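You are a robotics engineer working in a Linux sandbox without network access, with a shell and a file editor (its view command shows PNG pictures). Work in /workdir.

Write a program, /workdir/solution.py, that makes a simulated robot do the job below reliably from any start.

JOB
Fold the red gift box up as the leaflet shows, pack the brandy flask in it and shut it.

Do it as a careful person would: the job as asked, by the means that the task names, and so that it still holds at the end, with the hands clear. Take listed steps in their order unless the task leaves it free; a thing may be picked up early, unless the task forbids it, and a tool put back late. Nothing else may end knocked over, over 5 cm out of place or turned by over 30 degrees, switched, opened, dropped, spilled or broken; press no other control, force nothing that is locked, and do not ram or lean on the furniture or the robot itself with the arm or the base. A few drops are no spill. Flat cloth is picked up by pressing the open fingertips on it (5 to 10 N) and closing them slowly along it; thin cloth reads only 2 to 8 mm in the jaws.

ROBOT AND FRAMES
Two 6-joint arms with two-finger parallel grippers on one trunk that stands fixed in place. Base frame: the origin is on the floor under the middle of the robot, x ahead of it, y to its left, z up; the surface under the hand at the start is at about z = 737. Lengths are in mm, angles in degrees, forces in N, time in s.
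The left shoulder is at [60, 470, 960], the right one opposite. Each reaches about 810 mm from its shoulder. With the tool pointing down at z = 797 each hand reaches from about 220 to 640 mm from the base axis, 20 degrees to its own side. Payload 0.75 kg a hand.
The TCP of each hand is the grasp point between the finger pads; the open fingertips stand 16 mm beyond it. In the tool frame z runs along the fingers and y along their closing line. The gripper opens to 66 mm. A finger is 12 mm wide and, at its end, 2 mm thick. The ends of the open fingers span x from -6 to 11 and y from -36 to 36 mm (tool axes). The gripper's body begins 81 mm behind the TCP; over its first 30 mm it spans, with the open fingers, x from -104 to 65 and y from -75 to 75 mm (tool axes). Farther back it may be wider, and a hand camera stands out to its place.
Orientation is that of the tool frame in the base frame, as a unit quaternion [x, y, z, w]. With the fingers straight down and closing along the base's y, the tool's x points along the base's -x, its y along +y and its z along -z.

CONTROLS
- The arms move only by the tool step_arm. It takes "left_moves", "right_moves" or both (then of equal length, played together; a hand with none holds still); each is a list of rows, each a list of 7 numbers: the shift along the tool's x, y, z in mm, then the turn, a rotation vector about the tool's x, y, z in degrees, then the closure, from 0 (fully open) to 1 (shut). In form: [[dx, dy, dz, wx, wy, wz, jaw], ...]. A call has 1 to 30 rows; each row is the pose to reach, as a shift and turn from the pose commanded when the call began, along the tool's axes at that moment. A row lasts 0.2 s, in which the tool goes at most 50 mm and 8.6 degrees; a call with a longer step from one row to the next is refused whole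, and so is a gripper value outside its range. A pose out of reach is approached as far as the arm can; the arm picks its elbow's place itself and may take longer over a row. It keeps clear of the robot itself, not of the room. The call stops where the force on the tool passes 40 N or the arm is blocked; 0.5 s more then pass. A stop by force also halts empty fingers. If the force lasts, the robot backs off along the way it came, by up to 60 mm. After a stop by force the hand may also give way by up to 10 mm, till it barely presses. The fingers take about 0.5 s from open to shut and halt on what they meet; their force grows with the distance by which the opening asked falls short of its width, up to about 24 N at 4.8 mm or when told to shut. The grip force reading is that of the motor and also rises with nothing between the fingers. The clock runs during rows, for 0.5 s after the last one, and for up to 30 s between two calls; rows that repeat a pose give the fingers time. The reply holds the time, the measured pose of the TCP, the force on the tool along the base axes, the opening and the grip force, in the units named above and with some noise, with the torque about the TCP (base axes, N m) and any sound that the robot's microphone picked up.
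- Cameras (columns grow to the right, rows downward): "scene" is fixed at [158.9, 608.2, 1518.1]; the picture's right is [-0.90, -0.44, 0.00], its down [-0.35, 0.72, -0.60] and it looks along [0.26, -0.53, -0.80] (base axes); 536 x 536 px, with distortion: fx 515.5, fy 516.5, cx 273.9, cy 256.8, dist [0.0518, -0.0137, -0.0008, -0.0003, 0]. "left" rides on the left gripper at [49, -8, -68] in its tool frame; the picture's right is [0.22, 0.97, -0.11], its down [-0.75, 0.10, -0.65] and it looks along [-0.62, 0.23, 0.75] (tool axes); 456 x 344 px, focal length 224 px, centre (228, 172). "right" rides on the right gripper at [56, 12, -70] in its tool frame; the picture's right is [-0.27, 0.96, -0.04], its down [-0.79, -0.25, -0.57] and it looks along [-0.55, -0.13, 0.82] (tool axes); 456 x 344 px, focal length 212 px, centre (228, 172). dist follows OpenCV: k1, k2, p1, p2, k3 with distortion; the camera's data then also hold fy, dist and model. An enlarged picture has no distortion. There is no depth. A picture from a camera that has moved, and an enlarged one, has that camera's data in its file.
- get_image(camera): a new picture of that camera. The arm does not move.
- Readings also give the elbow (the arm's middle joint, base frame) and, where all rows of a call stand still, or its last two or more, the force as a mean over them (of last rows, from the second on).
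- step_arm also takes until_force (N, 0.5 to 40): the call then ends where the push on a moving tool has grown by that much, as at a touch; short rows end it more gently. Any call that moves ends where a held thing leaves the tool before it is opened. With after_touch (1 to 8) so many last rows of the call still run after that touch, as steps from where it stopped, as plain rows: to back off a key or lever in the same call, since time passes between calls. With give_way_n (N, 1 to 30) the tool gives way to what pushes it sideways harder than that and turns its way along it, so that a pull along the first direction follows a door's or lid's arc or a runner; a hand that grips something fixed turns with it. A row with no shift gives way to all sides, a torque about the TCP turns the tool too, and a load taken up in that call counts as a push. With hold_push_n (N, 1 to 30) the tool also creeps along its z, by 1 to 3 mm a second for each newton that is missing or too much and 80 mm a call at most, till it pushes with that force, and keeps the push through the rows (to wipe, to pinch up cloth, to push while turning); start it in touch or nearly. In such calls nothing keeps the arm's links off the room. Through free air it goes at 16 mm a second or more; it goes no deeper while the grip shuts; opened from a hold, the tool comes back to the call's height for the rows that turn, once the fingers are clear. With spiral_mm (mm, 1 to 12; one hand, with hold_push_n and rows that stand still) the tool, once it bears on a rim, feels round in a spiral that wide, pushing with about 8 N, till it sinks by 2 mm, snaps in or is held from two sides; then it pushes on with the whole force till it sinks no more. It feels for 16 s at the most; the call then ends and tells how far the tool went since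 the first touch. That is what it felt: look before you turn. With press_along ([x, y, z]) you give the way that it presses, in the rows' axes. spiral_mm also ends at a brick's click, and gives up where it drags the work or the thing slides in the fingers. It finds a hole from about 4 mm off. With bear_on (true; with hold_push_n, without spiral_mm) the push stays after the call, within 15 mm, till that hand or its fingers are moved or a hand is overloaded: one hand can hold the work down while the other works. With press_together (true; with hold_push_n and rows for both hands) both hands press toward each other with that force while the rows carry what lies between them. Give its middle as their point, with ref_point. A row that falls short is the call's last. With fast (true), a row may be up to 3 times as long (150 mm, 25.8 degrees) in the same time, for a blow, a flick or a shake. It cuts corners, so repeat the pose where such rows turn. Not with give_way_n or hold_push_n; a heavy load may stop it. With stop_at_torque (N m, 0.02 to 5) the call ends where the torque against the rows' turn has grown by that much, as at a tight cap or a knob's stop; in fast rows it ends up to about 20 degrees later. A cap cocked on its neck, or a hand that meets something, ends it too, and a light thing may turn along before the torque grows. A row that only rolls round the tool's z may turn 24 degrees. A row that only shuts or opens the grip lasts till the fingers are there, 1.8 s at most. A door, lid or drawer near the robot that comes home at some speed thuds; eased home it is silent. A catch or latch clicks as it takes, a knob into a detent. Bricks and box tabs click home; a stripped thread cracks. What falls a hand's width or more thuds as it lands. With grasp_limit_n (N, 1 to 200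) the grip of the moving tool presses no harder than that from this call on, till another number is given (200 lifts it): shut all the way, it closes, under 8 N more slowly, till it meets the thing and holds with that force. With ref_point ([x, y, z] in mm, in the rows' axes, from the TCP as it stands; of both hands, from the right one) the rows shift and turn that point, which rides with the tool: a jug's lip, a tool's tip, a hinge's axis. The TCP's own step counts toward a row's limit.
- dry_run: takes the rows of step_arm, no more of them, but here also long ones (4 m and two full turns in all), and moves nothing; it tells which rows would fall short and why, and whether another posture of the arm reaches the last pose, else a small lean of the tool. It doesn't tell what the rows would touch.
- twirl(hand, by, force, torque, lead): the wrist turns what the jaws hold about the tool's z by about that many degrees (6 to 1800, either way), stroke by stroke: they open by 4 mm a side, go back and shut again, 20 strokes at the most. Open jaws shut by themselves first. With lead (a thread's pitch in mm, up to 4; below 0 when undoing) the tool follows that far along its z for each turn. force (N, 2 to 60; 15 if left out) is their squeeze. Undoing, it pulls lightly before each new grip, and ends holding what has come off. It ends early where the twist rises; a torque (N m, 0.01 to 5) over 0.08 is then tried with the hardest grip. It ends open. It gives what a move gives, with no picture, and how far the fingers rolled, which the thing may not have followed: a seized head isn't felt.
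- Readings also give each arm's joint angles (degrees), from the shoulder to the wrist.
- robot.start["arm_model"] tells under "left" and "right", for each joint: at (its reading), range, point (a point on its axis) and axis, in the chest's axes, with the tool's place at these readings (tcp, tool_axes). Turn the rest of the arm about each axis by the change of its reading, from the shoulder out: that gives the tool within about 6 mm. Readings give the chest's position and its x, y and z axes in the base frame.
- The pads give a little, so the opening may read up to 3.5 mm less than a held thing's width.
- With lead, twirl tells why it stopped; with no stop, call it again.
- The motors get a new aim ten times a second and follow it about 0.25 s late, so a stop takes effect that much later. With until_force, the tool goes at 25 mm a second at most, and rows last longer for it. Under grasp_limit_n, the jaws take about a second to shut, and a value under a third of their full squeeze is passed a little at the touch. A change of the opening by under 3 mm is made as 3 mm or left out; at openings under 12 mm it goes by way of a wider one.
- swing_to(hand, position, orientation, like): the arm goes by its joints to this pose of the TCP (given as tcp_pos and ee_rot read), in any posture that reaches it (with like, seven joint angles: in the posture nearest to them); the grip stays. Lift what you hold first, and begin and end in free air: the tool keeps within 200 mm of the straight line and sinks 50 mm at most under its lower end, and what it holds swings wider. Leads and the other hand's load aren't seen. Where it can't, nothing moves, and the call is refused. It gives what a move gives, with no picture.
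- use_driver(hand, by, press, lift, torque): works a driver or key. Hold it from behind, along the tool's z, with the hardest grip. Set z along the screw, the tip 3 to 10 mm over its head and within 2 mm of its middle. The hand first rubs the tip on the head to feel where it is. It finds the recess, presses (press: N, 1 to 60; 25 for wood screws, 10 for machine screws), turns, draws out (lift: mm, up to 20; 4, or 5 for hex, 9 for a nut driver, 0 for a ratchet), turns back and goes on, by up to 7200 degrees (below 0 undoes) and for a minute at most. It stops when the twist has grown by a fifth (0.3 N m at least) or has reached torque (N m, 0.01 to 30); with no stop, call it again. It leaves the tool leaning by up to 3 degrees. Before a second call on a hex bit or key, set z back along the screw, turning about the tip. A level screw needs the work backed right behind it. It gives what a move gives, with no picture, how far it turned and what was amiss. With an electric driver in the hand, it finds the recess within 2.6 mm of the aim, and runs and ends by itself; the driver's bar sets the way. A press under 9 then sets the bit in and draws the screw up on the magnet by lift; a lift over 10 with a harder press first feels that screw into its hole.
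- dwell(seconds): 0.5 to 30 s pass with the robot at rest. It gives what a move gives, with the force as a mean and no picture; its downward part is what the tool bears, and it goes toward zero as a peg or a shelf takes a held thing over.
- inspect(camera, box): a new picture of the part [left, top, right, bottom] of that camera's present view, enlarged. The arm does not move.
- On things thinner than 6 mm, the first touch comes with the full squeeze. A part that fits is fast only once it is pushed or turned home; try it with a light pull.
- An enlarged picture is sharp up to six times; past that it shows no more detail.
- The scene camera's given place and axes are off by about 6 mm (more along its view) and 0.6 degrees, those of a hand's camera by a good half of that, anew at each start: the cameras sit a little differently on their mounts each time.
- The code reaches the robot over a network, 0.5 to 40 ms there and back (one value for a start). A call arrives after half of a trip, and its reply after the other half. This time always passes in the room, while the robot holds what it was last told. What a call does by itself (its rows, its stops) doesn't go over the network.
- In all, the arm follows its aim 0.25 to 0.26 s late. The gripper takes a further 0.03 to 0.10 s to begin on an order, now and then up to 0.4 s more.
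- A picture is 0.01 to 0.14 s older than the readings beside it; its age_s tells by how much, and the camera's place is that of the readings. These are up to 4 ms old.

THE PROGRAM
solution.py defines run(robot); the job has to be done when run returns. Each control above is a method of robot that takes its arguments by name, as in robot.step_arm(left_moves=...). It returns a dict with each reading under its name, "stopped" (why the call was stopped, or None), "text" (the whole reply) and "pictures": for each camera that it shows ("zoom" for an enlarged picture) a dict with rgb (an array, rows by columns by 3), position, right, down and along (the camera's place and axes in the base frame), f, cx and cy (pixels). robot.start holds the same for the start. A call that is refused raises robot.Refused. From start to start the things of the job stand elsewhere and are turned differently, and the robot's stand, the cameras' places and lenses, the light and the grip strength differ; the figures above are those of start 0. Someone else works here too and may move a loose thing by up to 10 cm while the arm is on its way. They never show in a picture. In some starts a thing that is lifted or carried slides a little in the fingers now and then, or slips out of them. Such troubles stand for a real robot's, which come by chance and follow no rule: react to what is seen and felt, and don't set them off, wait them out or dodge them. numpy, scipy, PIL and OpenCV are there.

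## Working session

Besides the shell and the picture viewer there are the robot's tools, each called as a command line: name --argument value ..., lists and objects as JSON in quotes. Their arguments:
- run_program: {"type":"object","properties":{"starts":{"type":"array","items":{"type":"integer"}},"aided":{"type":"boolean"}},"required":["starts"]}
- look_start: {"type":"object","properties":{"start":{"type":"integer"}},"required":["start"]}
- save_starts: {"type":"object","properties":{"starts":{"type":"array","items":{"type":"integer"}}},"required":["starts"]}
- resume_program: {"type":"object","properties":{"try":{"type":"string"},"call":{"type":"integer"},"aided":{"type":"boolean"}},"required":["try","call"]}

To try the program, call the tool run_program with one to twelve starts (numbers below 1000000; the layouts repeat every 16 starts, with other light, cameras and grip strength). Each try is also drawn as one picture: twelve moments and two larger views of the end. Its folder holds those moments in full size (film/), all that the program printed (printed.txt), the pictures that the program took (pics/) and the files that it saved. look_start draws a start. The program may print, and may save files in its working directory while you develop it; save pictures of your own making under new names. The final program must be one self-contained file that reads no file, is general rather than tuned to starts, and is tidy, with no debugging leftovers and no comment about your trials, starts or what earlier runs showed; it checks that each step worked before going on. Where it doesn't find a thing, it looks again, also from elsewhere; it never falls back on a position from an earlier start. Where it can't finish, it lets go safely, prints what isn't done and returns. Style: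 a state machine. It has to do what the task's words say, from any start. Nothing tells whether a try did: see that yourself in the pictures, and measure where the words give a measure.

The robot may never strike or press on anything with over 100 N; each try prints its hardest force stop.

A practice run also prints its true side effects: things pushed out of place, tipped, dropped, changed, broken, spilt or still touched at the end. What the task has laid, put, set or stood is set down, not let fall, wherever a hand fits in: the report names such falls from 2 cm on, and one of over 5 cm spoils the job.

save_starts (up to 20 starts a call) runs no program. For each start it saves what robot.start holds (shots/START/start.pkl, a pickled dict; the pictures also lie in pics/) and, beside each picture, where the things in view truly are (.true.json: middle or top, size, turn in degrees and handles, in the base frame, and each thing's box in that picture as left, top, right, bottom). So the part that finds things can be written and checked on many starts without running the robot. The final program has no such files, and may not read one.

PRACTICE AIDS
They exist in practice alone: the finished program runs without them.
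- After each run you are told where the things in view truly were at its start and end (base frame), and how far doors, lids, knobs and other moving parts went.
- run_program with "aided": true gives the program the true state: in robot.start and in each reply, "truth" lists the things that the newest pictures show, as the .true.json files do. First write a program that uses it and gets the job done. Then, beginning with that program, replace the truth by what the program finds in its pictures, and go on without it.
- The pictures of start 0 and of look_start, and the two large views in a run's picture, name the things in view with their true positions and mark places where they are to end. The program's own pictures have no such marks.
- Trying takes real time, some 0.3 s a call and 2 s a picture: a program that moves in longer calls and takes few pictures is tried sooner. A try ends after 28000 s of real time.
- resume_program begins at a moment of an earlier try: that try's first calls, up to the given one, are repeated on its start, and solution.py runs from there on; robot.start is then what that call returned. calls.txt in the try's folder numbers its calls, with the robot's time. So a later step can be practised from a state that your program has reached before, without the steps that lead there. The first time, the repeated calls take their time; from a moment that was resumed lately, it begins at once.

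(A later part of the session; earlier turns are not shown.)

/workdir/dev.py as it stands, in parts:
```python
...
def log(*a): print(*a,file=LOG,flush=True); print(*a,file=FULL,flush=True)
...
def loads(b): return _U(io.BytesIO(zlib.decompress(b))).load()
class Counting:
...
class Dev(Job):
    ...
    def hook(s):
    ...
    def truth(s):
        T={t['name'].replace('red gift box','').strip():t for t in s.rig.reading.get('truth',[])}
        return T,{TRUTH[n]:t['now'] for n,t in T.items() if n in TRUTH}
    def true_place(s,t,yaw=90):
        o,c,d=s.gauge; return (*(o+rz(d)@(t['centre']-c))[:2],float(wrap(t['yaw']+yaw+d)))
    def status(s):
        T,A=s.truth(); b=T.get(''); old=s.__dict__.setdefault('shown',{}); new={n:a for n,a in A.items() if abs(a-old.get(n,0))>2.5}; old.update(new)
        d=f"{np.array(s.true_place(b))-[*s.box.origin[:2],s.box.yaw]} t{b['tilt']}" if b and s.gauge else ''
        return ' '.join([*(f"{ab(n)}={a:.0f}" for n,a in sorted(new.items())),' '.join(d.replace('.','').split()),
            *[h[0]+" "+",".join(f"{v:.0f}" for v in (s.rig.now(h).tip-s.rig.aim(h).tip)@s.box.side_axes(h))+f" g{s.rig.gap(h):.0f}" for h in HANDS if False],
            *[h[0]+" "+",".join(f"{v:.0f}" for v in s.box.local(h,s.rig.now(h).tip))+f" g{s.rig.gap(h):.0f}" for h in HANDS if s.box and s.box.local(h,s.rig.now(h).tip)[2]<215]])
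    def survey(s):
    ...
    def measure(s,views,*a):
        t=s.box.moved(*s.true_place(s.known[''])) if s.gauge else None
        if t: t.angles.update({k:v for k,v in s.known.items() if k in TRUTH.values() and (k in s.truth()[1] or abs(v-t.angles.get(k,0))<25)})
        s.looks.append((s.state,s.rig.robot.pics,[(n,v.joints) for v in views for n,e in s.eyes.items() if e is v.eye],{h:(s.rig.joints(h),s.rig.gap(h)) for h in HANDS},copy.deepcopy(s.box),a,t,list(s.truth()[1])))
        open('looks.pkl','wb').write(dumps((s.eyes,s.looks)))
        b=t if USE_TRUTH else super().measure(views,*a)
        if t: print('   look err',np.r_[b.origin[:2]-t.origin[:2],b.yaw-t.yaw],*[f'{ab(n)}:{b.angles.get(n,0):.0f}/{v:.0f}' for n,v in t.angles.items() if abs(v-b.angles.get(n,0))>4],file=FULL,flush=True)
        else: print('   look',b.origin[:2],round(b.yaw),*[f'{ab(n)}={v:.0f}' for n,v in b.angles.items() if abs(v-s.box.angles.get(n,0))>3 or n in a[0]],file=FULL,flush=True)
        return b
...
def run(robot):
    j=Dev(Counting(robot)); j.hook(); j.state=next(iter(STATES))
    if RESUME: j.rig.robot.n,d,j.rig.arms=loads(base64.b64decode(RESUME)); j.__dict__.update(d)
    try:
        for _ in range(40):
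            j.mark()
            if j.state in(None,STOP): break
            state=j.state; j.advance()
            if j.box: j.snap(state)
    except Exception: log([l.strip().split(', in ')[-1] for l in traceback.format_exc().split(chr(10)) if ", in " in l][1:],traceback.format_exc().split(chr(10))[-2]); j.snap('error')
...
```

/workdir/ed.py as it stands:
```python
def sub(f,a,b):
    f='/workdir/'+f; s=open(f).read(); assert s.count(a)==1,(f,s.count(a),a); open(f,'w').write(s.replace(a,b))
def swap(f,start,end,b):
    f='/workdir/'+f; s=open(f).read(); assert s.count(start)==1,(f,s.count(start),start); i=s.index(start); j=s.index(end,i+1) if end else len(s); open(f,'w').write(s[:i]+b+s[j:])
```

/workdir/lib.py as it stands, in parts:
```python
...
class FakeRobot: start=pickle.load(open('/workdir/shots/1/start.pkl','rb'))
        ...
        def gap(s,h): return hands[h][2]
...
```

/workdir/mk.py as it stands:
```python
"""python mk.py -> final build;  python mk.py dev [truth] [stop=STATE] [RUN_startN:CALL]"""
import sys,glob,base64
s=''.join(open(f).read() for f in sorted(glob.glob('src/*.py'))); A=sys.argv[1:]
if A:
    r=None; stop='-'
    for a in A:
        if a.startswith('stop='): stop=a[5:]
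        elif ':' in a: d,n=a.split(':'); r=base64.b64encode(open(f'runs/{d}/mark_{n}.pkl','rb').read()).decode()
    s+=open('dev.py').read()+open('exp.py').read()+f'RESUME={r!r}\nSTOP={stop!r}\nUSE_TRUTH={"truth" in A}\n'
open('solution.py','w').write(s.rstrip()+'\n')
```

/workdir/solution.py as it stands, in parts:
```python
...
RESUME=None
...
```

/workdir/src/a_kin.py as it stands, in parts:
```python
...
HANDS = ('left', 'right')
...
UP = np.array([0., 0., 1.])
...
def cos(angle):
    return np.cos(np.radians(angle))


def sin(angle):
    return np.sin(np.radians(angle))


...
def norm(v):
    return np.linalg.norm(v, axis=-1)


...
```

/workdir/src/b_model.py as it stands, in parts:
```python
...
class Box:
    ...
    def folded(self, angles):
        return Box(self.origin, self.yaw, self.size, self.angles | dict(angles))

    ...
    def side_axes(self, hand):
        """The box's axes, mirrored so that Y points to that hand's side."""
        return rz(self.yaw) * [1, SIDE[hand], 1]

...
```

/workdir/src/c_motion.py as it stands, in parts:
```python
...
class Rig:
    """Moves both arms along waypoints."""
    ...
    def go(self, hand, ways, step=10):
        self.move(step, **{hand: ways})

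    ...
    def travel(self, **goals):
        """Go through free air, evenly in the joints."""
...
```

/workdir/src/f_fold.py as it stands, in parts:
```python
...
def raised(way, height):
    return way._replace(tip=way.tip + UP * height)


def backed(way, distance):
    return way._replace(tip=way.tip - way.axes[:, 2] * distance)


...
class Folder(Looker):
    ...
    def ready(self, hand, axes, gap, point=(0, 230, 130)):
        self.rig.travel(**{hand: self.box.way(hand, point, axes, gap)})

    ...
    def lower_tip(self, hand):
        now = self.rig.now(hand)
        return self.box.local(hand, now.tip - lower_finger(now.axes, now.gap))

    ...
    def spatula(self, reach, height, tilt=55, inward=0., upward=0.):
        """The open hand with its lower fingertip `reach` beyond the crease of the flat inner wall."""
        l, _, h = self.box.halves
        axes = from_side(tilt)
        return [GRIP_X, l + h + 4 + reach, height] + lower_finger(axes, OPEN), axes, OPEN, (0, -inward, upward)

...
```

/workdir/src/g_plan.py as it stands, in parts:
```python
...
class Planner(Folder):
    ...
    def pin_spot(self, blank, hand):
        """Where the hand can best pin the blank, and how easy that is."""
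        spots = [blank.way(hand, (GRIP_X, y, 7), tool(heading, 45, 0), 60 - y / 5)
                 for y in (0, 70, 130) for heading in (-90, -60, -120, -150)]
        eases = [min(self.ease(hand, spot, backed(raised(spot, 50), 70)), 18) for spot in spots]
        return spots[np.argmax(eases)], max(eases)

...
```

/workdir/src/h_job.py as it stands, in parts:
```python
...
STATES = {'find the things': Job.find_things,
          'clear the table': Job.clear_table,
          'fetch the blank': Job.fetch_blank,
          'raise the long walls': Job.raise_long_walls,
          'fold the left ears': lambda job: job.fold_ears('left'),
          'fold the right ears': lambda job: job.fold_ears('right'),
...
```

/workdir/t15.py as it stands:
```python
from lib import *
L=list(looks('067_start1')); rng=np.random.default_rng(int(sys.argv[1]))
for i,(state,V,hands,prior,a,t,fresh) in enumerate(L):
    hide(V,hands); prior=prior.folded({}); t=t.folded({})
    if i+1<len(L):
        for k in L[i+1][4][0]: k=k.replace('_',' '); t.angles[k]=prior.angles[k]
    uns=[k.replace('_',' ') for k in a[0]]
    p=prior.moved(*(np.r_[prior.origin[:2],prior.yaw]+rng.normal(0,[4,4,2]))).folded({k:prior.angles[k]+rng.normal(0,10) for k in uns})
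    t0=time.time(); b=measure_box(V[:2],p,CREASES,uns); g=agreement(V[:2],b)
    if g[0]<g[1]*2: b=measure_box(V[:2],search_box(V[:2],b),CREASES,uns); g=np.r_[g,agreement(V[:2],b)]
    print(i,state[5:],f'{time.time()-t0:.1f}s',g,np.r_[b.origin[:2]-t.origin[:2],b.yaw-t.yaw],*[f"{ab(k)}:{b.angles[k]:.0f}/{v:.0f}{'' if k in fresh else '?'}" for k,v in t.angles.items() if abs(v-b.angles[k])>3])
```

```bash
cd /workdir && grep -n "guide_wings" runs/067_start1/full.txt | cut -c1-150; tail -n 16 runs/067_start2/full.txt | cut -c1-170
```

```text
262:458 guide_wings+23 [0 0 0] t0 l 77,161,115 g28 r 84,152,180 g50
263:459 guide_wings+24 [0 0 0] t0 l 78,111,115 g28 r 76,102,146 g50
264:460 guide_wings+25 [0 0 0] t0 l 78,110,112 g28 r 77,101,147 g50
265:461 guide_wings+25 [0 0 0] t0 l 77,111,114 g28 r 77,101,146 g50
266:462 guide_wings+25 [0 0 0] t0 l 79,110,116 g28 r 77,102,146 g50
267:463 guide_wings+26 lw=108 lid=-20 rw=90 tuck=89 [-10 3 -3] t0 l 58,71,117 g28 r 52,69,124 g50
268:464 guide_wings+28 [-10 3 -3] t0 l 58,71,117 g28 r 52,69,124 g50
269:465 guide_wings+28 [-10 4 -3] t0 l 57,72,117 g28 r 52,67,124 g50
270:466 guide_wings+28 [-11 5 -3] t0 l 58,74,117 g28 r 51,67,124 g50
271:467 guide_wings+29 lid=-11 [-11 5 -3] t0 l 46,75,116 g28 r 37,67,126 g51
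272:468 guide_wings+28 [-11 5 -3] t0 l 46,75,116 g28 r 37,67,126 g51
273:469 guide_wings+28 [-11 5 -3] t0 l 45,75,116 g28 r 36,67,126 g50
274:470 guide_wings+28 [-11 5 -3] t0 l 45,75,118 g28 r 35,67,126 g50
275:471 guide_wings+29 lid=5 rw=85 tuck=94 [-11 5 -4] t0 l 28,76,112 g28 r 14,66,121 g51
276:472 guide_wings+28 [-11 5 -4] t0 l 27,75,112 g28 r 13,67,121 g51
277:473 guide_wings+28 [-11 5 -4] t0 l 26,76,111 g28 r 13,67,119 g51
278:474 guide_wings+28 [-11 5 -4] t0 l 26,76,111 g28 r 13,67,119 g51
279:475 guide_wings+29 lid=20 tuck=97 [-11 5 -4] t0 l 12,76,101 g28 r -4,66,111 g51
280:476 guide_wings+28 tuck=101 [-11 5 -4] t0 l 11,76,100 g28 r -5,66,110 g51
281:477 guide_wings+28 tuck=106 [-11 5 -4] t0 l 10,76,100 g28 r -6,66,108 g51
282:478 guide_wings+28 [-11 5 -4] t0 l 9,76,100 g28 r -6,66,108 g51
283:479 guide_wings+29 rw=81 [-7 5 -2] t0 l 1,75,89 g28 r -20,68,90 g50
284:480 guide_wings+28 [-7 5 -2] t0 l 1,76,89 g28 r -20,68,91 g50
285:481 guide_wings+28 [-6 5 -1] t0 l 1,76,89 g28 r -19,69,90 g50
286:482 guide_wings+28 lid=36 [-6 4 0] t0 l 1,76,89 g28 r -19,69,90 g50
287:483 guide_wings+29 ri=85 rt=96 [-6 4 0] t0 l 2,75,85 g29 r -24,69,77 g50
288:484 guide_wings+30 lw=64 lid=12 rw=59 [-35 -3 18] t0 l -8,85,55 g21 r -44,113,101 g50
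290:486 guide_wings+33 [-35 -4 19] t0 l -8,86,53 g21 r -44,157,126 g50
291:487 guide_wings+33 [-38 -6 20] t0 l -12,81,56 g21 r -44,157,126 g50
292:488 guide_wings+33 [-37 -7 20] t0 l -11,80,56 g21 r -44,157,126 g50
293:489 guide_wings+34 [-37 -7 20] t0 l -11,80,56 g21 r -44,157,126 g50
   look err [0. 0. 0.]
#87 fetch the blank
88 press_down+2 [0 0 0] t0 l 25,50,106 g60
89 press_down+3 [0 0 0] t0 l 23,0,19 g60
90 press_down+4 [-0 -1 0] t0 l 24,0,6 g60
   look err [0. 0. 0.]
96 ready+1 [0 0 0] t0 l 24,1,6 g60 r 24,193,128 g66
97 scoop+10 [0 0 0] t0 l 24,1,6 g60 r 27,193,41 g66
98 scoop+11 [0 0 0] t0 l 24,1,6 g60 r 26,191,41 g66
99 scoop+11 [0 0 0] t0 l 24,1,6 g60 r 25,191,39 g66
100 scoop+13 [0 0 0] t0 l 25,1,6 g60 r 25,182,30 g66
101 scoop+18 [0 0 0] t0 l 25,1,6 g60 r -0,160,57 g66
102 scoop+19 [0 0 0] t0 l 25,1,6 g60 r 24,190,35 g66
  TEXT 103 ['stops so far: 1, the hardest at 40 N', 'stopped in row 8 (left hand): the force on the tool passed its limit at 40 N (the readings are from after the stop); 
103 scoop+13 [ 1 -0 0] t0 l 24,1,7 g60 r 24,182,30 g66
['<lambda>', 'fetch_blank', 'take_flap', 'scoop', 'go', 'go', 'move', 'play', 'send', 'step', 'recover'] <run_path>.Trouble: a move ended early: stopped in row 8 (left ha
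```

```bash
cd /workdir && ls runs/067_start2 runs | head -30 | tr '\n' ' '; sed -n '88,91p;100,104p' runs/067_start2/calls.txt | cut -c1-330; grep -h "scoop" runs/067_start1/full.txt | cut -c1-150
```

```text
runs: 002_start1 003_start1 004_start1 004_start14 005_start1 006_start1 007_start8 008_start1 009_start1 010_start1 011_start1 012_start1 013_start1 014_start1 015_start1 016_start1 017_start1 018_start1 019_start1 020_start1 021_start1 022_start1 023_start1 024_start1 025_start1 026_start1 026_start14 027_start1 028_start1 88 159.8 s step_arm
89 161.7 s step_arm
90 164.8 s step_arm
91 170.9 s step_arm
100 181.1 s step_arm
101 184.4 s step_arm
102 187.3 s step_arm
103 189.5 s step_arm
104 189.5 s inspect
107 scoop+10 [0 0 0] t0 l 25,178,40 g66 r 24,70,8 g46
108 scoop+11 [0 0 0] t0 l 26,178,41 g66 r 24,70,8 g46
109 scoop+11 [0 0 0] t0 l 25,178,39 g66 r 24,70,8 g46
110 scoop+13 [1 0 0] t0 l 24,169,30 g66 r 25,71,8 g46
111 scoop+18 li=16 lt=13 [1 0 0] t0 l 22,162,54 g66 r 25,70,8 g46
112 scoop+19 li=2 lt=-0 [1 0 0] t0 l 25,178,36 g66 r 25,70,8 g46
113 scoop+13 lo=4 [1 0 0] t0 l 17,155,30 g66 r 25,70,8 g46
136 scoop+10 [0 0 0] t0 l 24,0,6 g60 r 24,179,39 g66
137 scoop+11 [0 0 0] t0 l 24,0,6 g60 r 25,179,39 g66
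138 scoop+13 [0 0 0] t0 l 24,0,6 g60 r 27,169,31 g66
139 scoop+18 [0 0 0] t0 l 24,0,6 g60 r 6,146,53 g66
140 scoop+19 [0 0 0] t0 l 24,0,6 g60 r 24,178,35 g66
141 scoop+13 [0 0 0] t0 l 24,0,6 g60 r 28,169,31 g65
142 scoop+18 ri=14 rt=12 [0 0 0] t0 l 24,0,6 g61 r 23,163,52 g66
143 scoop+19 ri=-1 rt=-1 [0 0 0] t0 l 24,0,6 g60 r 24,178,35 g66
144 scoop+13 [0 0 0] t0 l 24,0,7 g60 r 27,169,31 g66
145 scoop+18 [0 0 0] t0 l 24,0,7 g60 r 7,143,57 g66
146 scoop+19 [0 0 0] t0 l 24,0,7 g60 r 23,179,35 g66
147 scoop+13 ro=3 [0 0 0] t0 l 24,0,7 g60 r 21,161,31 g66
153 scoop+10 [ 1 -3 0] t0 l 23,179,39 g66 r 24,153,21 g2
154 scoop+11 [ 1 -3 0] t0 l 24,178,39 g66 r 24,153,21 g2
155 scoop+13 [ 1 -4 0] t0 l 14,156,30 g66 r 24,154,21 g2
```

```bash
cd /workdir; ls old
```

```text
dev_064.py
dev_pre_vision.py
e_job_056.py
e_job_064.py
e_job_knee.py
e_job_pre_vision.py
exp.py
exp25.py
exp_043.py
exp_064.py
exp_pre_vision.py
fake.py
lib0.py
mk.sh
mot.py
pre.py
src_ctx9
t1.py
t2.py
t5.py
t6.py
t7.py
t8.py
```

```bash
cd /workdir && python - <<'EOF'
from ed import *
sub('dev.py',"copy.deepcopy(s.box),a,t,list","copy.deepcopy(s.box),a,copy.deepcopy(t),list")
sub('dev.py','''+f" g{s.rig.gap(h):.0f}" for h in HANDS if s.box and''','''+f" g{s.rig.gap(h):.0f} F{norm(np.array(s.rig.reading[h+'_ft_force'])):.0f}" for h in HANDS if s.box and''')
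EOF
cat > exp.py <<'EOF'
def exp(j):
    j.box=j.box.folded({}); hand='right'; l,w,edge=j.box.halves
    spot=j.pin_spot(j.box,'left')[0]
    j.rig.travel(left=backed(raised(spot,50),70)); j.rig.go('left',[raised(spot,11)],15)
    j.rig.go('left',[spot,spot._replace(push=-17*UP),spot._replace(push=-17*UP+j.box.side_axes(hand)@[0,4,0])],4)
    def sp(r,z,t,i=0,d=0): return j.spatula(r,z,t,i,-d)
    def rep(tag): T,A=j.truth(); log(tag,j.lower_tip(hand)-[25,l+2*edge+4,0],[round(A['right '+k]) for k in('outer','top','inner')],np.array(j.rig.reading['left_ft_force']),np.array(j.true_place(T['']))-[*j.box.origin[:2],j.box.yaw])
    p,a,g,_=sp(edge+10,100,55); j.ready(hand,a,g,p)
    def touch(t,d,i):
        j.go(hand,[sp(edge+10,10,t)],12); j.go(hand,[sp(edge+6,2,t),sp(edge+6,2,t,0,2),sp(edge+1,2,t,2,2),sp(edge-1,2,t,3,d),sp(edge-1,2,t,i,d)],3)
    def back(t): j.go(hand,[sp(edge,3,t),sp(edge+12,4,t)],6)
    for t,d,i in ((40,5,7),(30,5,7),(20,5,7),(12,5,7)):
        touch(t,d,i); rep(f'wedge {t}'); j.go(hand,[sp(edge-1,2,45,i,d)]); rep('  rolled'); back(45)
    touch(5,6,5); rep('wedge 5'); j.go(hand,[sp(edge-1,2,20,5,6),sp(edge-1,2,45,5,3)]); rep('  rolled'); back(45)
    for t,i,step in ((55,8,4),(55,11,4),(35,8,4),(35,11,4),(20,8,4),(55,8,2)):
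        touch(t,2,i); j.go(hand,[j.spatula((edge-1)*cos(a),2+edge*sin(a),t,i*cos(a)+min(2,a/8)*sin(a),min(2,a/8)*cos(a)-i*sin(a)) for a in (0,5,10,15,20,25)],step); rep(f'lift {t} {i} {step}')
        j.go(hand,[sp(edge*cos(25),2+edge*sin(25),t),sp(edge+12,22,t)],6)
STATES['raise the long walls']=exp
EOF
python mk.py dev truth 067_start1:126
```

```text
(no output)
```

resume_program --try "067_start1" --call 126 --aided true

```text
start 1: the program crashed; ended at 261 s after 0 calls; force stops 0; side effects: none; picture: runs/068_start1/film.png
truly, at the start (base frame, mm): red gift box middle [386.0, -28.0, 744.0], turned -104.0 degrees; brandy flask middle [417.0, -240.0, 755.0], turned -163.0 degrees; red gift box inside top [390.0, -29.0, 745.0], turned -104.0 degrees; red gift box left front ear middle [345.0, 97.0, 744.0], turned to -0.0 degrees (shut 90.0, open 0.0); red gift box left outer wall middle [414.0, 85.0, 744.0], turned to -0.0 degrees (shut 90.0, open 0.0); red gift box left wall top middle [420.0, 110.0, 744.0], turned to 0.0 degrees (shut 90.0, open 0.0); red gift box left inner wall middle [426.0, 134.0, 744.0], turned to 0.0 degrees (shut 90.0, open 0.0); red gift box front wall middle [317.0, -11.0, 744.0], turned to 0.0 degrees (shut 90.0, open 0.0); red gift box left back ear middle [481.0, 63.0, 744.0], turned to 0.0 degrees (shut 90.0, open 0.0); red gift box back wall middle [456.0, -46.0, 744.0], turned to -0.0 degrees (shut 90.0, open 0.0); red gift box left lid wing middle [548.0, 33.0, 744.0], turned to 0.0 degrees (shut 90.0, open 0.0); red gift box right inner wall middle [346.0, -191.0, 744.0], turned to 0.0 degrees (shut 90.0, open 0.0); red gift box right front ear middle [291.0, -120.0, 744.0], turned to -0.0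 degrees (shut 90.0, open 0.0); red gift box right back ear middle [427.0, -154.0, 744.0], turned to 0.0 degrees (shut 90.0, open 0.0); red gift box right wall top middle [352.0, -167.0, 744.0], turned to 0.0 degrees (shut 90.0, open 0.0); red gift box right outer wall middle [358.0, -142.0, 744.0], turned to -0.0 degrees (shut 90.0, open 0.0)
truly, at the end (base frame, mm): red gift box middle [340.0, -11.0, 744.0], turned -90.0 degrees; brandy flask middle [405.0, -431.0, 755.0], turned -22.0 degrees; red gift box inside top [344.0, -11.0, 745.0], turned -90.0 degrees; red gift box left inner wall middle [340.0, 155.0, 757.0], turned to 6.4 degrees (shut 90.0, open 0.0); red gift box left wall top middle [340.0, 131.0, 751.0], turned to 1.3 degrees (shut 90.0, open 0.0); red gift box left outer wall middle [340.0, 105.0, 747.0], turned to 8.1 degrees (shut 90.0, open 0.0); red gift box left front ear middle [270.0, 100.0, 744.0], turned to 0.0 degrees (shut 90.0, open 0.0); red gift box left back ear middle [411.0, 101.0, 744.0], turned to 0.0 degrees (shut 90.0, open 0.0); red gift box left lid wing middle [483.0, 88.0, 744.0], turned to 0.0 degrees (shut 90.0, open 0.0); red gift box front wall middle [269.0, -12.0, 744.0], turned to 0.3 degrees (shut 90.0, open 0.0); red gift box back wall middle [412.0, -11.0, 744.0], turned to 0.0 degrees (shut 90.0, open 0.0); red gift box lid middle [482.0, -11.0, 744.0], turned to -0.0 degrees (shut 90.0, open 0.0); red gift box right inner wall middle [341.0, -179.0, 745.0], turned to 0.0 degrees (shut 90.0, open 0.0); red gift box right wall top middle [341.0, -154.0, 745.0], turned to 0.1 degrees (shut 90.0, open 0.0); red gift box tuck flap middle [548.0, -11.0, 744.0], turned to -0.0 degrees (shut 90.0, open 0.0); red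 gift box right outer wall middle [341.0, -128.0, 744.0], turned to 1.0 degrees (shut 90.0, open 0.0)
truly, parts that move: red gift box left front ear turns from 90 (shut) to 0 (open) degrees: -0 at the start, -0 to -0 on the way, 0 at the end; red gift box left outer wall turns from 90 (shut) to 0 (open) degrees: -0 at the start, -0 to 15 on the way, 8.1 at the end; red gift box left wall top turns from 90 (shut) to 0 (open) degrees: 0 at the start, -0.3 to 12.9 on the way, 1.3 at the end; red gift box left inner wall turns from 90 (shut) to 0 (open) degrees: 0 at the start, 0 to 17.1 on the way, 6.4 at the end; red gift box front wall turns from 90 (shut) to 0 (open) degrees: 0 at the start, 0 to 0.3 on the way, 0.3 at the end; red gift box left back ear turns from 90 (shut) to 0 (open) degrees: 0 at the start, 0 to 0 on the way, 0 at the end; red gift box back wall turns from 90 (shut) to 0 (open) degrees: -0 at the start, -0 to -0 on the way, 0 at the end; red gift box left lid wing turns from 90 (shut) to 0 (open) degrees: 0 at the start, 0 to 0 on the way, 0 at the end
Traceback (most recent call last):
  File "solution.py", line 1795, in run
    j=Dev(Counting(robot)); j.hook(); j.state=next(iter(STATES))
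  File "solution.py", line 1500, in __init__
    super().__init__(robot)
    ~~~~~~~~~~~~~~~~^^^^^^^
  File "solution.py", line 898, in __init__
    self.eyes = {camera: Eye(camera, robot.start, self.rig.arms.get(camera)) for camera in (*HANDS, 'scene')}
                         ~~~^^^^^^^^^^^^^^^^^^^^^^^^^^^^^^^^^^^^^^^^^^^^^^^^
  File "solution.py", line 588, in __init__
    picture = start['pictures'][name]
              ~~~~~~~~~~~~~~~~~^^^^^^
KeyError: 'left'
```

```bash
cd /workdir && python - <<'EOF'
from ed import *
swap('dev.py',"    j=Dev(Counting(robot)); j.hook()","    try:\n        for _ in range(40)",'''    if RESUME: j=Dev.__new__(Dev); j.rig=Rig(Counting(robot)); j.rig.robot.n,d,j.rig.arms=loads(base64.b64decode(RESUME)); j.__dict__.update(d)
    else: j=Dev(Counting(robot)); j.state=next(iter(STATES))
    j.hook()
''')
EOF
python mk.py dev truth 067_start1:126
```

```text
(no output)
```

resume_program --try "067_start1" --call 126 --aided true

```text
start 1: the program ran to its end; ended at 358 s after 49 calls; force stops 0; side effects: gift box is still touched; picture: runs/069_start1/film.png
truly, at the start (base frame, mm): red gift box middle [386.0, -28.0, 744.0], turned -104.0 degrees; brandy flask middle [417.0, -240.0, 755.0], turned -163.0 degrees; red gift box inside top [390.0, -29.0, 745.0], turned -104.0 degrees; red gift box left front ear middle [345.0, 97.0, 744.0], turned to -0.0 degrees (shut 90.0, open 0.0); red gift box left outer wall middle [414.0, 85.0, 744.0], turned to -0.0 degrees (shut 90.0, open 0.0); red gift box left wall top middle [420.0, 110.0, 744.0], turned to 0.0 degrees (shut 90.0, open 0.0); red gift box left inner wall middle [426.0, 134.0, 744.0], turned to 0.0 degrees (shut 90.0, open 0.0); red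 gift box front wall middle [317.0, -11.0, 744.0], turned to 0.0 degrees (shut 90.0, open 0.0); red gift box left back ear middle [481.0, 63.0, 744.0], turned to 0.0 degrees (shut 90.0, open 0.0); red gift box back wall middle [456.0, -46.0, 744.0], turned to -0.0 degrees (shut 90.0, open 0.0); red gift box left lid wing middle [548.0, 33.0, 744.0], turned to 0.0 degrees (shut 90.0, open 0.0); red gift box right inner wall middle [346.0, -191.0, 744.0], turned to 0.0 degrees (shut 90.0, open 0.0); red gift box right front ear middle [291.0, -120.0, 744.0], turned to -0.0 degrees (shut 90.0, open 0.0); red gift box right back ear middle [427.0, -154.0, 744.0], turned to 0.0 degrees (shut 90.0, open 0.0); red gift box right wall top middle [352.0, -167.0, 744.0], turned to 0.0 degrees (shut 90.0, open 0.0); red gift box right outer wall middle [358.0, -142.0, 744.0], turned to -0.0 degrees (shut 90.0, open 0.0)
truly, at the end (base frame, mm): red gift box middle [341.0, -13.0, 744.0], turned -90.0 degrees; red gift box inside top [344.0, -13.0, 745.0], turned -90.0 degrees; red gift box back wall middle [412.0, -13.0, 744.0], turned to 0.0 degrees (shut 90.0, open 0.0); red gift box right inner wall middle [340.0, -181.0, 745.0], turned to 1.2 degrees (shut 90.0, open 0.0); red gift box right wall top middle [340.0, -156.0, 744.0], turned to 1.2 degrees (shut 90.0, open 0.0); red gift box front wall middle [269.0, -13.0, 744.0], turned to 0.3 degrees (shut 90.0, open 0.0); red gift box right outer wall middle [340.0, -130.0, 744.0], turned to -0.0 degrees (shut 90.0, open 0.0); red gift box left outer wall middle [341.0, 104.0, 746.0], turned to 5.7 degrees (shut 90.0, open 0.0); red gift box right back ear middle [411.0, -125.0, 744.0], turned to 0.6 degrees (shut 90.0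, open 0.0); red gift box left back ear middle [412.0, 99.0, 744.0], turned to 0.0 degrees (shut 90.0, open 0.0); red gift box lid middle [482.0, -14.0, 744.0], turned to -0.0 degrees (shut 90.0, open 0.0); red gift box left wall top middle [341.0, 129.0, 749.0], turned to 0.8 degrees (shut 90.0, open 0.0); red gift box left front ear middle [271.0, 99.0, 744.0], turned to 0.0 degrees (shut 90.0, open 0.0); red gift box right front ear middle [270.0, -125.0, 744.0], turned to 0.6 degrees (shut 90.0, open 0.0); red gift box left lid wing middle [484.0, 85.0, 744.0], turned to 0.0 degrees (shut 90.0, open 0.0); red gift box left inner wall middle [341.0, 154.0, 754.0], turned to 6.1 degrees (shut 90.0, open 0.0)
truly, parts that move: red gift box left front ear turns from 90 (shut) to 0 (open) degrees: -0 at the start, -0 to -0 on the way, 0 at the end; red gift box left outer wall turns from 90 (shut) to 0 (open) degrees: -0 at the start, -0 to 8.1 on the way, 5.7 at the end; red gift box left wall top turns from 90 (shut) to 0 (open) degrees: 0 at the start, 0 to 1.3 on the way, 0.8 at the end; red gift box left inner wall turns from 90 (shut) to 0 (open) degrees: 0 at the start, 0 to 6.4 on the way, 6.1 at the end; red gift box front wall turns from 90 (shut) to 0 (open) degrees: 0 at the start, 0 to 0.3 on the way, 0.3 at the end; red gift box left back ear turns from 90 (shut) to 0 (open) degrees: 0 at the start, 0 to 0 on the way, 0 at the end; red gift box back wall turns from 90 (shut) to 0 (open) degrees: -0 at the start, -0 to -0 on the way, 0 at the end; red gift box left lid wing turns from 90 (shut) to 0 (open) degrees: 0 at the start, 0 to 0 on the way, 0 at the end
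```

```bash
cd /workdir && cat $(ls -d runs/* | tail -1)/log.txt
```

```text
#126 raise the long walls
wedge 40 [-2. -6.  4.] [4, 2, 1] [ 1.  8. 19.] [ 1. -2.  0.]
  rolled [ -6. -12.   4.] [5, 3, 2] [ 0.  7. 18.] [ 1. -2.  0.]
wedge 30 [ 1. -1.  3.] [2, 1, 1] [ 0.  7. 19.] [ 1. -2.  0.]
  rolled [ -6. -12.   4.] [5, 3, 3] [ 0.  7. 19.] [ 1. -2.  0.]
wedge 20 [ 1. -0.  3.] [1, 1, 1] [ 0.  6. 20.] [ 1. -2.  0.]
  rolled [ -6. -12.   4.] [5, 3, 2] [-1.  7. 19.] [ 1. -2.  0.]
wedge 12 [1. 0. 3.] [1, 1, 1] [-0.  7. 19.] [ 1. -2.  0.]
  rolled [ -6. -12.   4.] [5, 3, 2] [-0.  6. 19.] [ 1. -2.  0.]
wedge 5 [-2.  1.  2.] [1, 1, 1] [-0.  6. 18.] [ 1. -3.  0.]
  rolled [-5. -9.  4.] [4, 2, 2] [-0.  6. 19.] [ 1. -3.  0.]
lift 55 8 4 [-17. -22.  23.] [14, 6, 5] [ 0.  6. 17.] [ 1. -3.  0.]
lift 55 11 4 [-25. -31.  23.] [0, 0, 0] [-0.  6. 18.] [ 1. -2.  0.]
lift 35 8 4 [-20. -27.  23.] [0, 0, 0] [-0.  7. 19.] [ 1. -2.  0.]
lift 35 11 4 [-26. -35.  24.] [0, 0, 0] [-0.  7. 19.] [ 1. -2.  0.]
lift 20 8 4 [ 0. -2. 17.] [0, 9, 10] [ 1.  7. 20.] [ 1. -2.  0.]
lift 55 8 2 [-17. -24.  23.] [0, 1, 1] [-0.  8. 19.] [ 1. -2.  0.]
#175 None
```

```bash
cd /workdir && cat > exp.py <<'EOF'
def exp(j):
    j.box=j.box.folded({}); hand='right'; l,w,edge=j.box.halves
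    spot=j.pin_spot(j.box,'left')[0]
    j.rig.travel(left=backed(raised(spot,50),70)); j.rig.go('left',[raised(spot,11)],15)
    j.rig.go('left',[spot,spot._replace(push=-15*UP),spot._replace(push=-15*UP+j.box.side_axes(hand)@[0,4,0])],4)
    def sp(r,z,t,i=0,d=0): return j.spatula(r,z,t,i,-d)
    def rep(tag): T,A=j.truth(); log(tag,[round(float(v),1) for v in j.lower_tip(hand)-[25,l+2*edge+4,0]],[A['right '+k] for k in('outer','top','inner')],np.array(j.rig.reading['left_ft_force']),np.array(j.rig.reading['right_ft_force']),np.array(j.true_place(T['']))-[*j.box.origin[:2],j.box.yaw])
    p,a,g,_=sp(edge+10,100,55); j.ready(hand,a,g,p)
    def touch(t,d,i):
        j.go(hand,[sp(edge+10,10,t)],12); j.go(hand,[sp(edge+6,2,t),sp(edge+6,2,t,0,2),sp(edge+1,2,t,2,2),sp(edge-1,2,t,3,d),sp(edge-1,2,t,i,d)],3)
    def back(t): j.go(hand,[sp(edge,3,t),sp(edge+12,4,t)],6)
    for t,d,i in ((45,5,7),(45,9,9),(30,5,7),(18,5,7),(18,8,7),(6,6,5)):
      try:
        touch(t,d,i); rep(f'wedge {t} {d}'); j.go(hand,[sp(edge-1,2,50,i,d)]); rep('  rolled'); back(50)
      except Trouble as e: log(e)
STATES['fetch the blank']=exp
EOF
python mk.py dev truth 067_start2:87
```

```text
(no output)
```

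resume_program --try "067_start2" --call 87 --aided true

```text
start 2: the program ran to its end; ended at 215 s after 29 calls; force stops 0; side effects: gift box is still touched; picture: runs/070_start2/film.png
truly, at the start (base frame, mm): red gift box middle [344.0, 239.0, 746.0], turned -71.0 degrees; brandy flask middle [519.0, -239.0, 757.0], turned -21.0 degrees; red gift box inside top [348.0, 240.0, 748.0], turned -71.0 degrees; red gift box front wall middle [266.0, 213.0, 746.0], turned to 0.0 degrees (shut 90.0, open 0.0); red gift box back wall middle [423.0, 265.0, 746.0], turned to -0.0 degrees (shut 90.0, open 0.0); red gift box left outer wall middle [307.0, 349.0, 746.0], turned to -0.0 degrees (shut 90.0, open 0.0); red gift box right front ear middle [302.0, 110.0, 746.0], turned to -0.0 degrees (shut 90.0, open 0.0); red gift box left front ear middle [233.0, 317.0, 746.0], turned to -0.0 degrees (shut 90.0, open 0.0); red gift box right outer wall middle [381.0, 129.0, 746.0], turned to -0.0 degrees (shut 90.0, open 0.0); red gift box left back ear middle [386.0, 368.0, 746.0], turned to 0.0 degrees (shut 90.0, open 0.0); red gift box right inner wall middle [400.0, 72.0, 746.0], turned to -0.0 degrees (shut 90.0, open 0.0); red gift box left wall top middle [298.0, 378.0, 746.0], turned to -0.0 degrees (shut 90.0, open 0.0); red gift box right back ear middle [456.0, 161.0, 746.0], turned to 0.0 degrees (shut 90.0, open 0.0); red gift box right wall top middle [391.0, 100.0, 746.0], turned to -0.0 degrees (shut 90.0, open 0.0); red gift box left inner wall middle [288.0, 406.0, 746.0], turned to -0.0 degrees (shut 90.0, open 0.0); red gift box lid middle [499.0, 291.0, 746.0], turned to -0.0 degrees (shut 90.0, open 0.0)
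truly, at the end (base frame, mm): red gift box middle [332.0, 179.0, 746.0], turned -92.0 degrees; brandy flask middle [516.0, -319.0, 757.0], turned 79.0 degrees; red gift box inside top [336.0, 179.0, 748.0], turned -92.0 degrees; red gift box right inner wall middle [325.0, 3.0, 747.0], turned to -0.0 degrees (shut 90.0, open 0.0); red gift box back wall middle [414.0, 176.0, 746.0], turned to 0.0 degrees (shut 90.0, open 0.0); red gift box right wall top middle [326.0, 33.0, 747.0], turned to -0.0 degrees (shut 90.0, open 0.0); red gift box right outer wall middle [328.0, 63.0, 747.0], turned to 0.7 degrees (shut 90.0, open 0.0); red gift box left outer wall middle [336.0, 295.0, 746.0], turned to 0.0 degrees (shut 90.0, open 0.0); red gift box front wall middle [250.0, 182.0, 746.0], turned to 0.0 degrees (shut 90.0, open 0.0); red gift box left back ear middle [417.0, 285.0, 746.0], turned to 0.0 degrees (shut 90.0, open 0.0); red gift box right back ear middle [409.0, 67.0, 746.0], turned to 0.0 degrees (shut 90.0, open 0.0); red gift box left wall top middle [337.0, 325.0, 746.0], turned to -0.0 degrees (shut 90.0, open 0.0); red gift box left front ear middle [255.0, 291.0, 746.0], turned to 0.0 degrees (shut 90.0, open 0.0); red gift box lid middle [495.0, 173.0, 746.0], turned to -0.0 degrees (shut 90.0, open 0.0); red gift box right front ear middle [247.0, 73.0, 746.0], turned to 0.0 degrees (shut 90.0, open 0.0); red gift box left inner wall middle [338.0, 355.0, 746.0], turned to -0.0 degrees (shut 90.0, open 0.0)
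truly, parts that move: red gift box front wall turns from 90 (shut) to 0 (open) degrees: 0 at the start, 0 to 0 on the way, 0 at the end; red gift box back wall turns from 90 (shut) to 0 (open) degrees: -0 at the start, -0 to -0 on the way, 0 at the end; red gift box left outer wall turns from 90 (shut) to 0 (open) degrees: -0 at the start, -0 to -0 on the way, 0 at the end; red gift box right front ear turns from 90 (shut) to 0 (open) degrees: -0 at the start, -0 to -0 on the way, 0 at the end; red gift box left front ear turns from 90 (shut) to 0 (open) degrees: -0 at the start, -0 to -0 on the way, 0 at the end; red gift box right outer wall turns from 90 (shut) to 0 (open) degrees: -0 at the start, -0 to 0.7 on the way, 0.7 at the end; red gift box left back ear turns from 90 (shut) to 0 (open) degrees: 0 at the start, 0 to 0 on the way, 0 at the end; red gift box right inner wall turns from 90 (shut) to 0 (open) degrees: -0 at the start, -0 to -0 on the way, -0 at the end
```

```bash
cd /workdir && cat $(ls -d runs/* | tail -1)/log.txt
```

```text
#87 fetch the blank
wedge 45 5 [0.2, 0.5, 1.9] [0.0, -0.0, -0.0] [-3. 10. 22.] [  0. -14.  11.] [-0. -1.  0.]
  rolled [0.1, 0.2, 2.3] [0.1, -0.0, -0.0] [-2. 12. 22.] [  2. -10.  11.] [-0. -1.  0.]
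wedge 45 9 [1.8, 0.7, 1.9] [0.1, -0.0, -0.0] [-2. 10. 21.] [ -1. -18.  16.] [ 1. -1.  0.]
  rolled [1.5, 0.6, 2.3] [0.1, -0.0, -0.0] [-2. 11. 22.] [  2. -11.  16.] [ 1. -1.  0.]
wedge 30 5 [-2.6, 1.4, 0.8] [0.0, -0.0, -0.0] [-2. 11. 23.] [ -6. -19.   9.] [ 1. -2.  0.]
  rolled [-1.3, 0.8, 2.1] [0.3, -0.0, -0.0] [-3. 11. 23.] [  1. -11.  13.] [ 1. -1.  0.]
wedge 18 5 [-1.8, 1.8, 0.3] [0.0, -0.0, -0.0] [-2.  9. 22.] [ -7. -22.  11.] [ 1. -2.  0.]
  rolled [0.1, 0.7, 2.4] [0.4, -0.0, -0.0] [-3. 10. 22.] [  0. -12.  14.] [ 1. -2.  0.]
wedge 18 8 [-2.0, 2.1, 0.4] [0.0, -0.0, -0.0] [-4.  8. 23.] [ -7. -23.  12.] [ 1. -2.  0.]
  rolled [-0.3, 1.0, 2.4] [0.5, -0.0, -0.0] [-2.  8. 23.] [ -0. -14.  16.] [ 1. -2.  0.]
wedge 6 6 [-0.1, 2.3, -0.0] [0.0, -0.0, -0.0] [-3.  7. 23.] [ -6. -20.   8.] [ 1. -2.  0.]
  rolled [1.9, 0.9, 2.7] [0.7, -0.0, -0.0] [-3.  8. 22.] [ 2. -7. 13.] [ 1. -2.  0.]
#116 None
```

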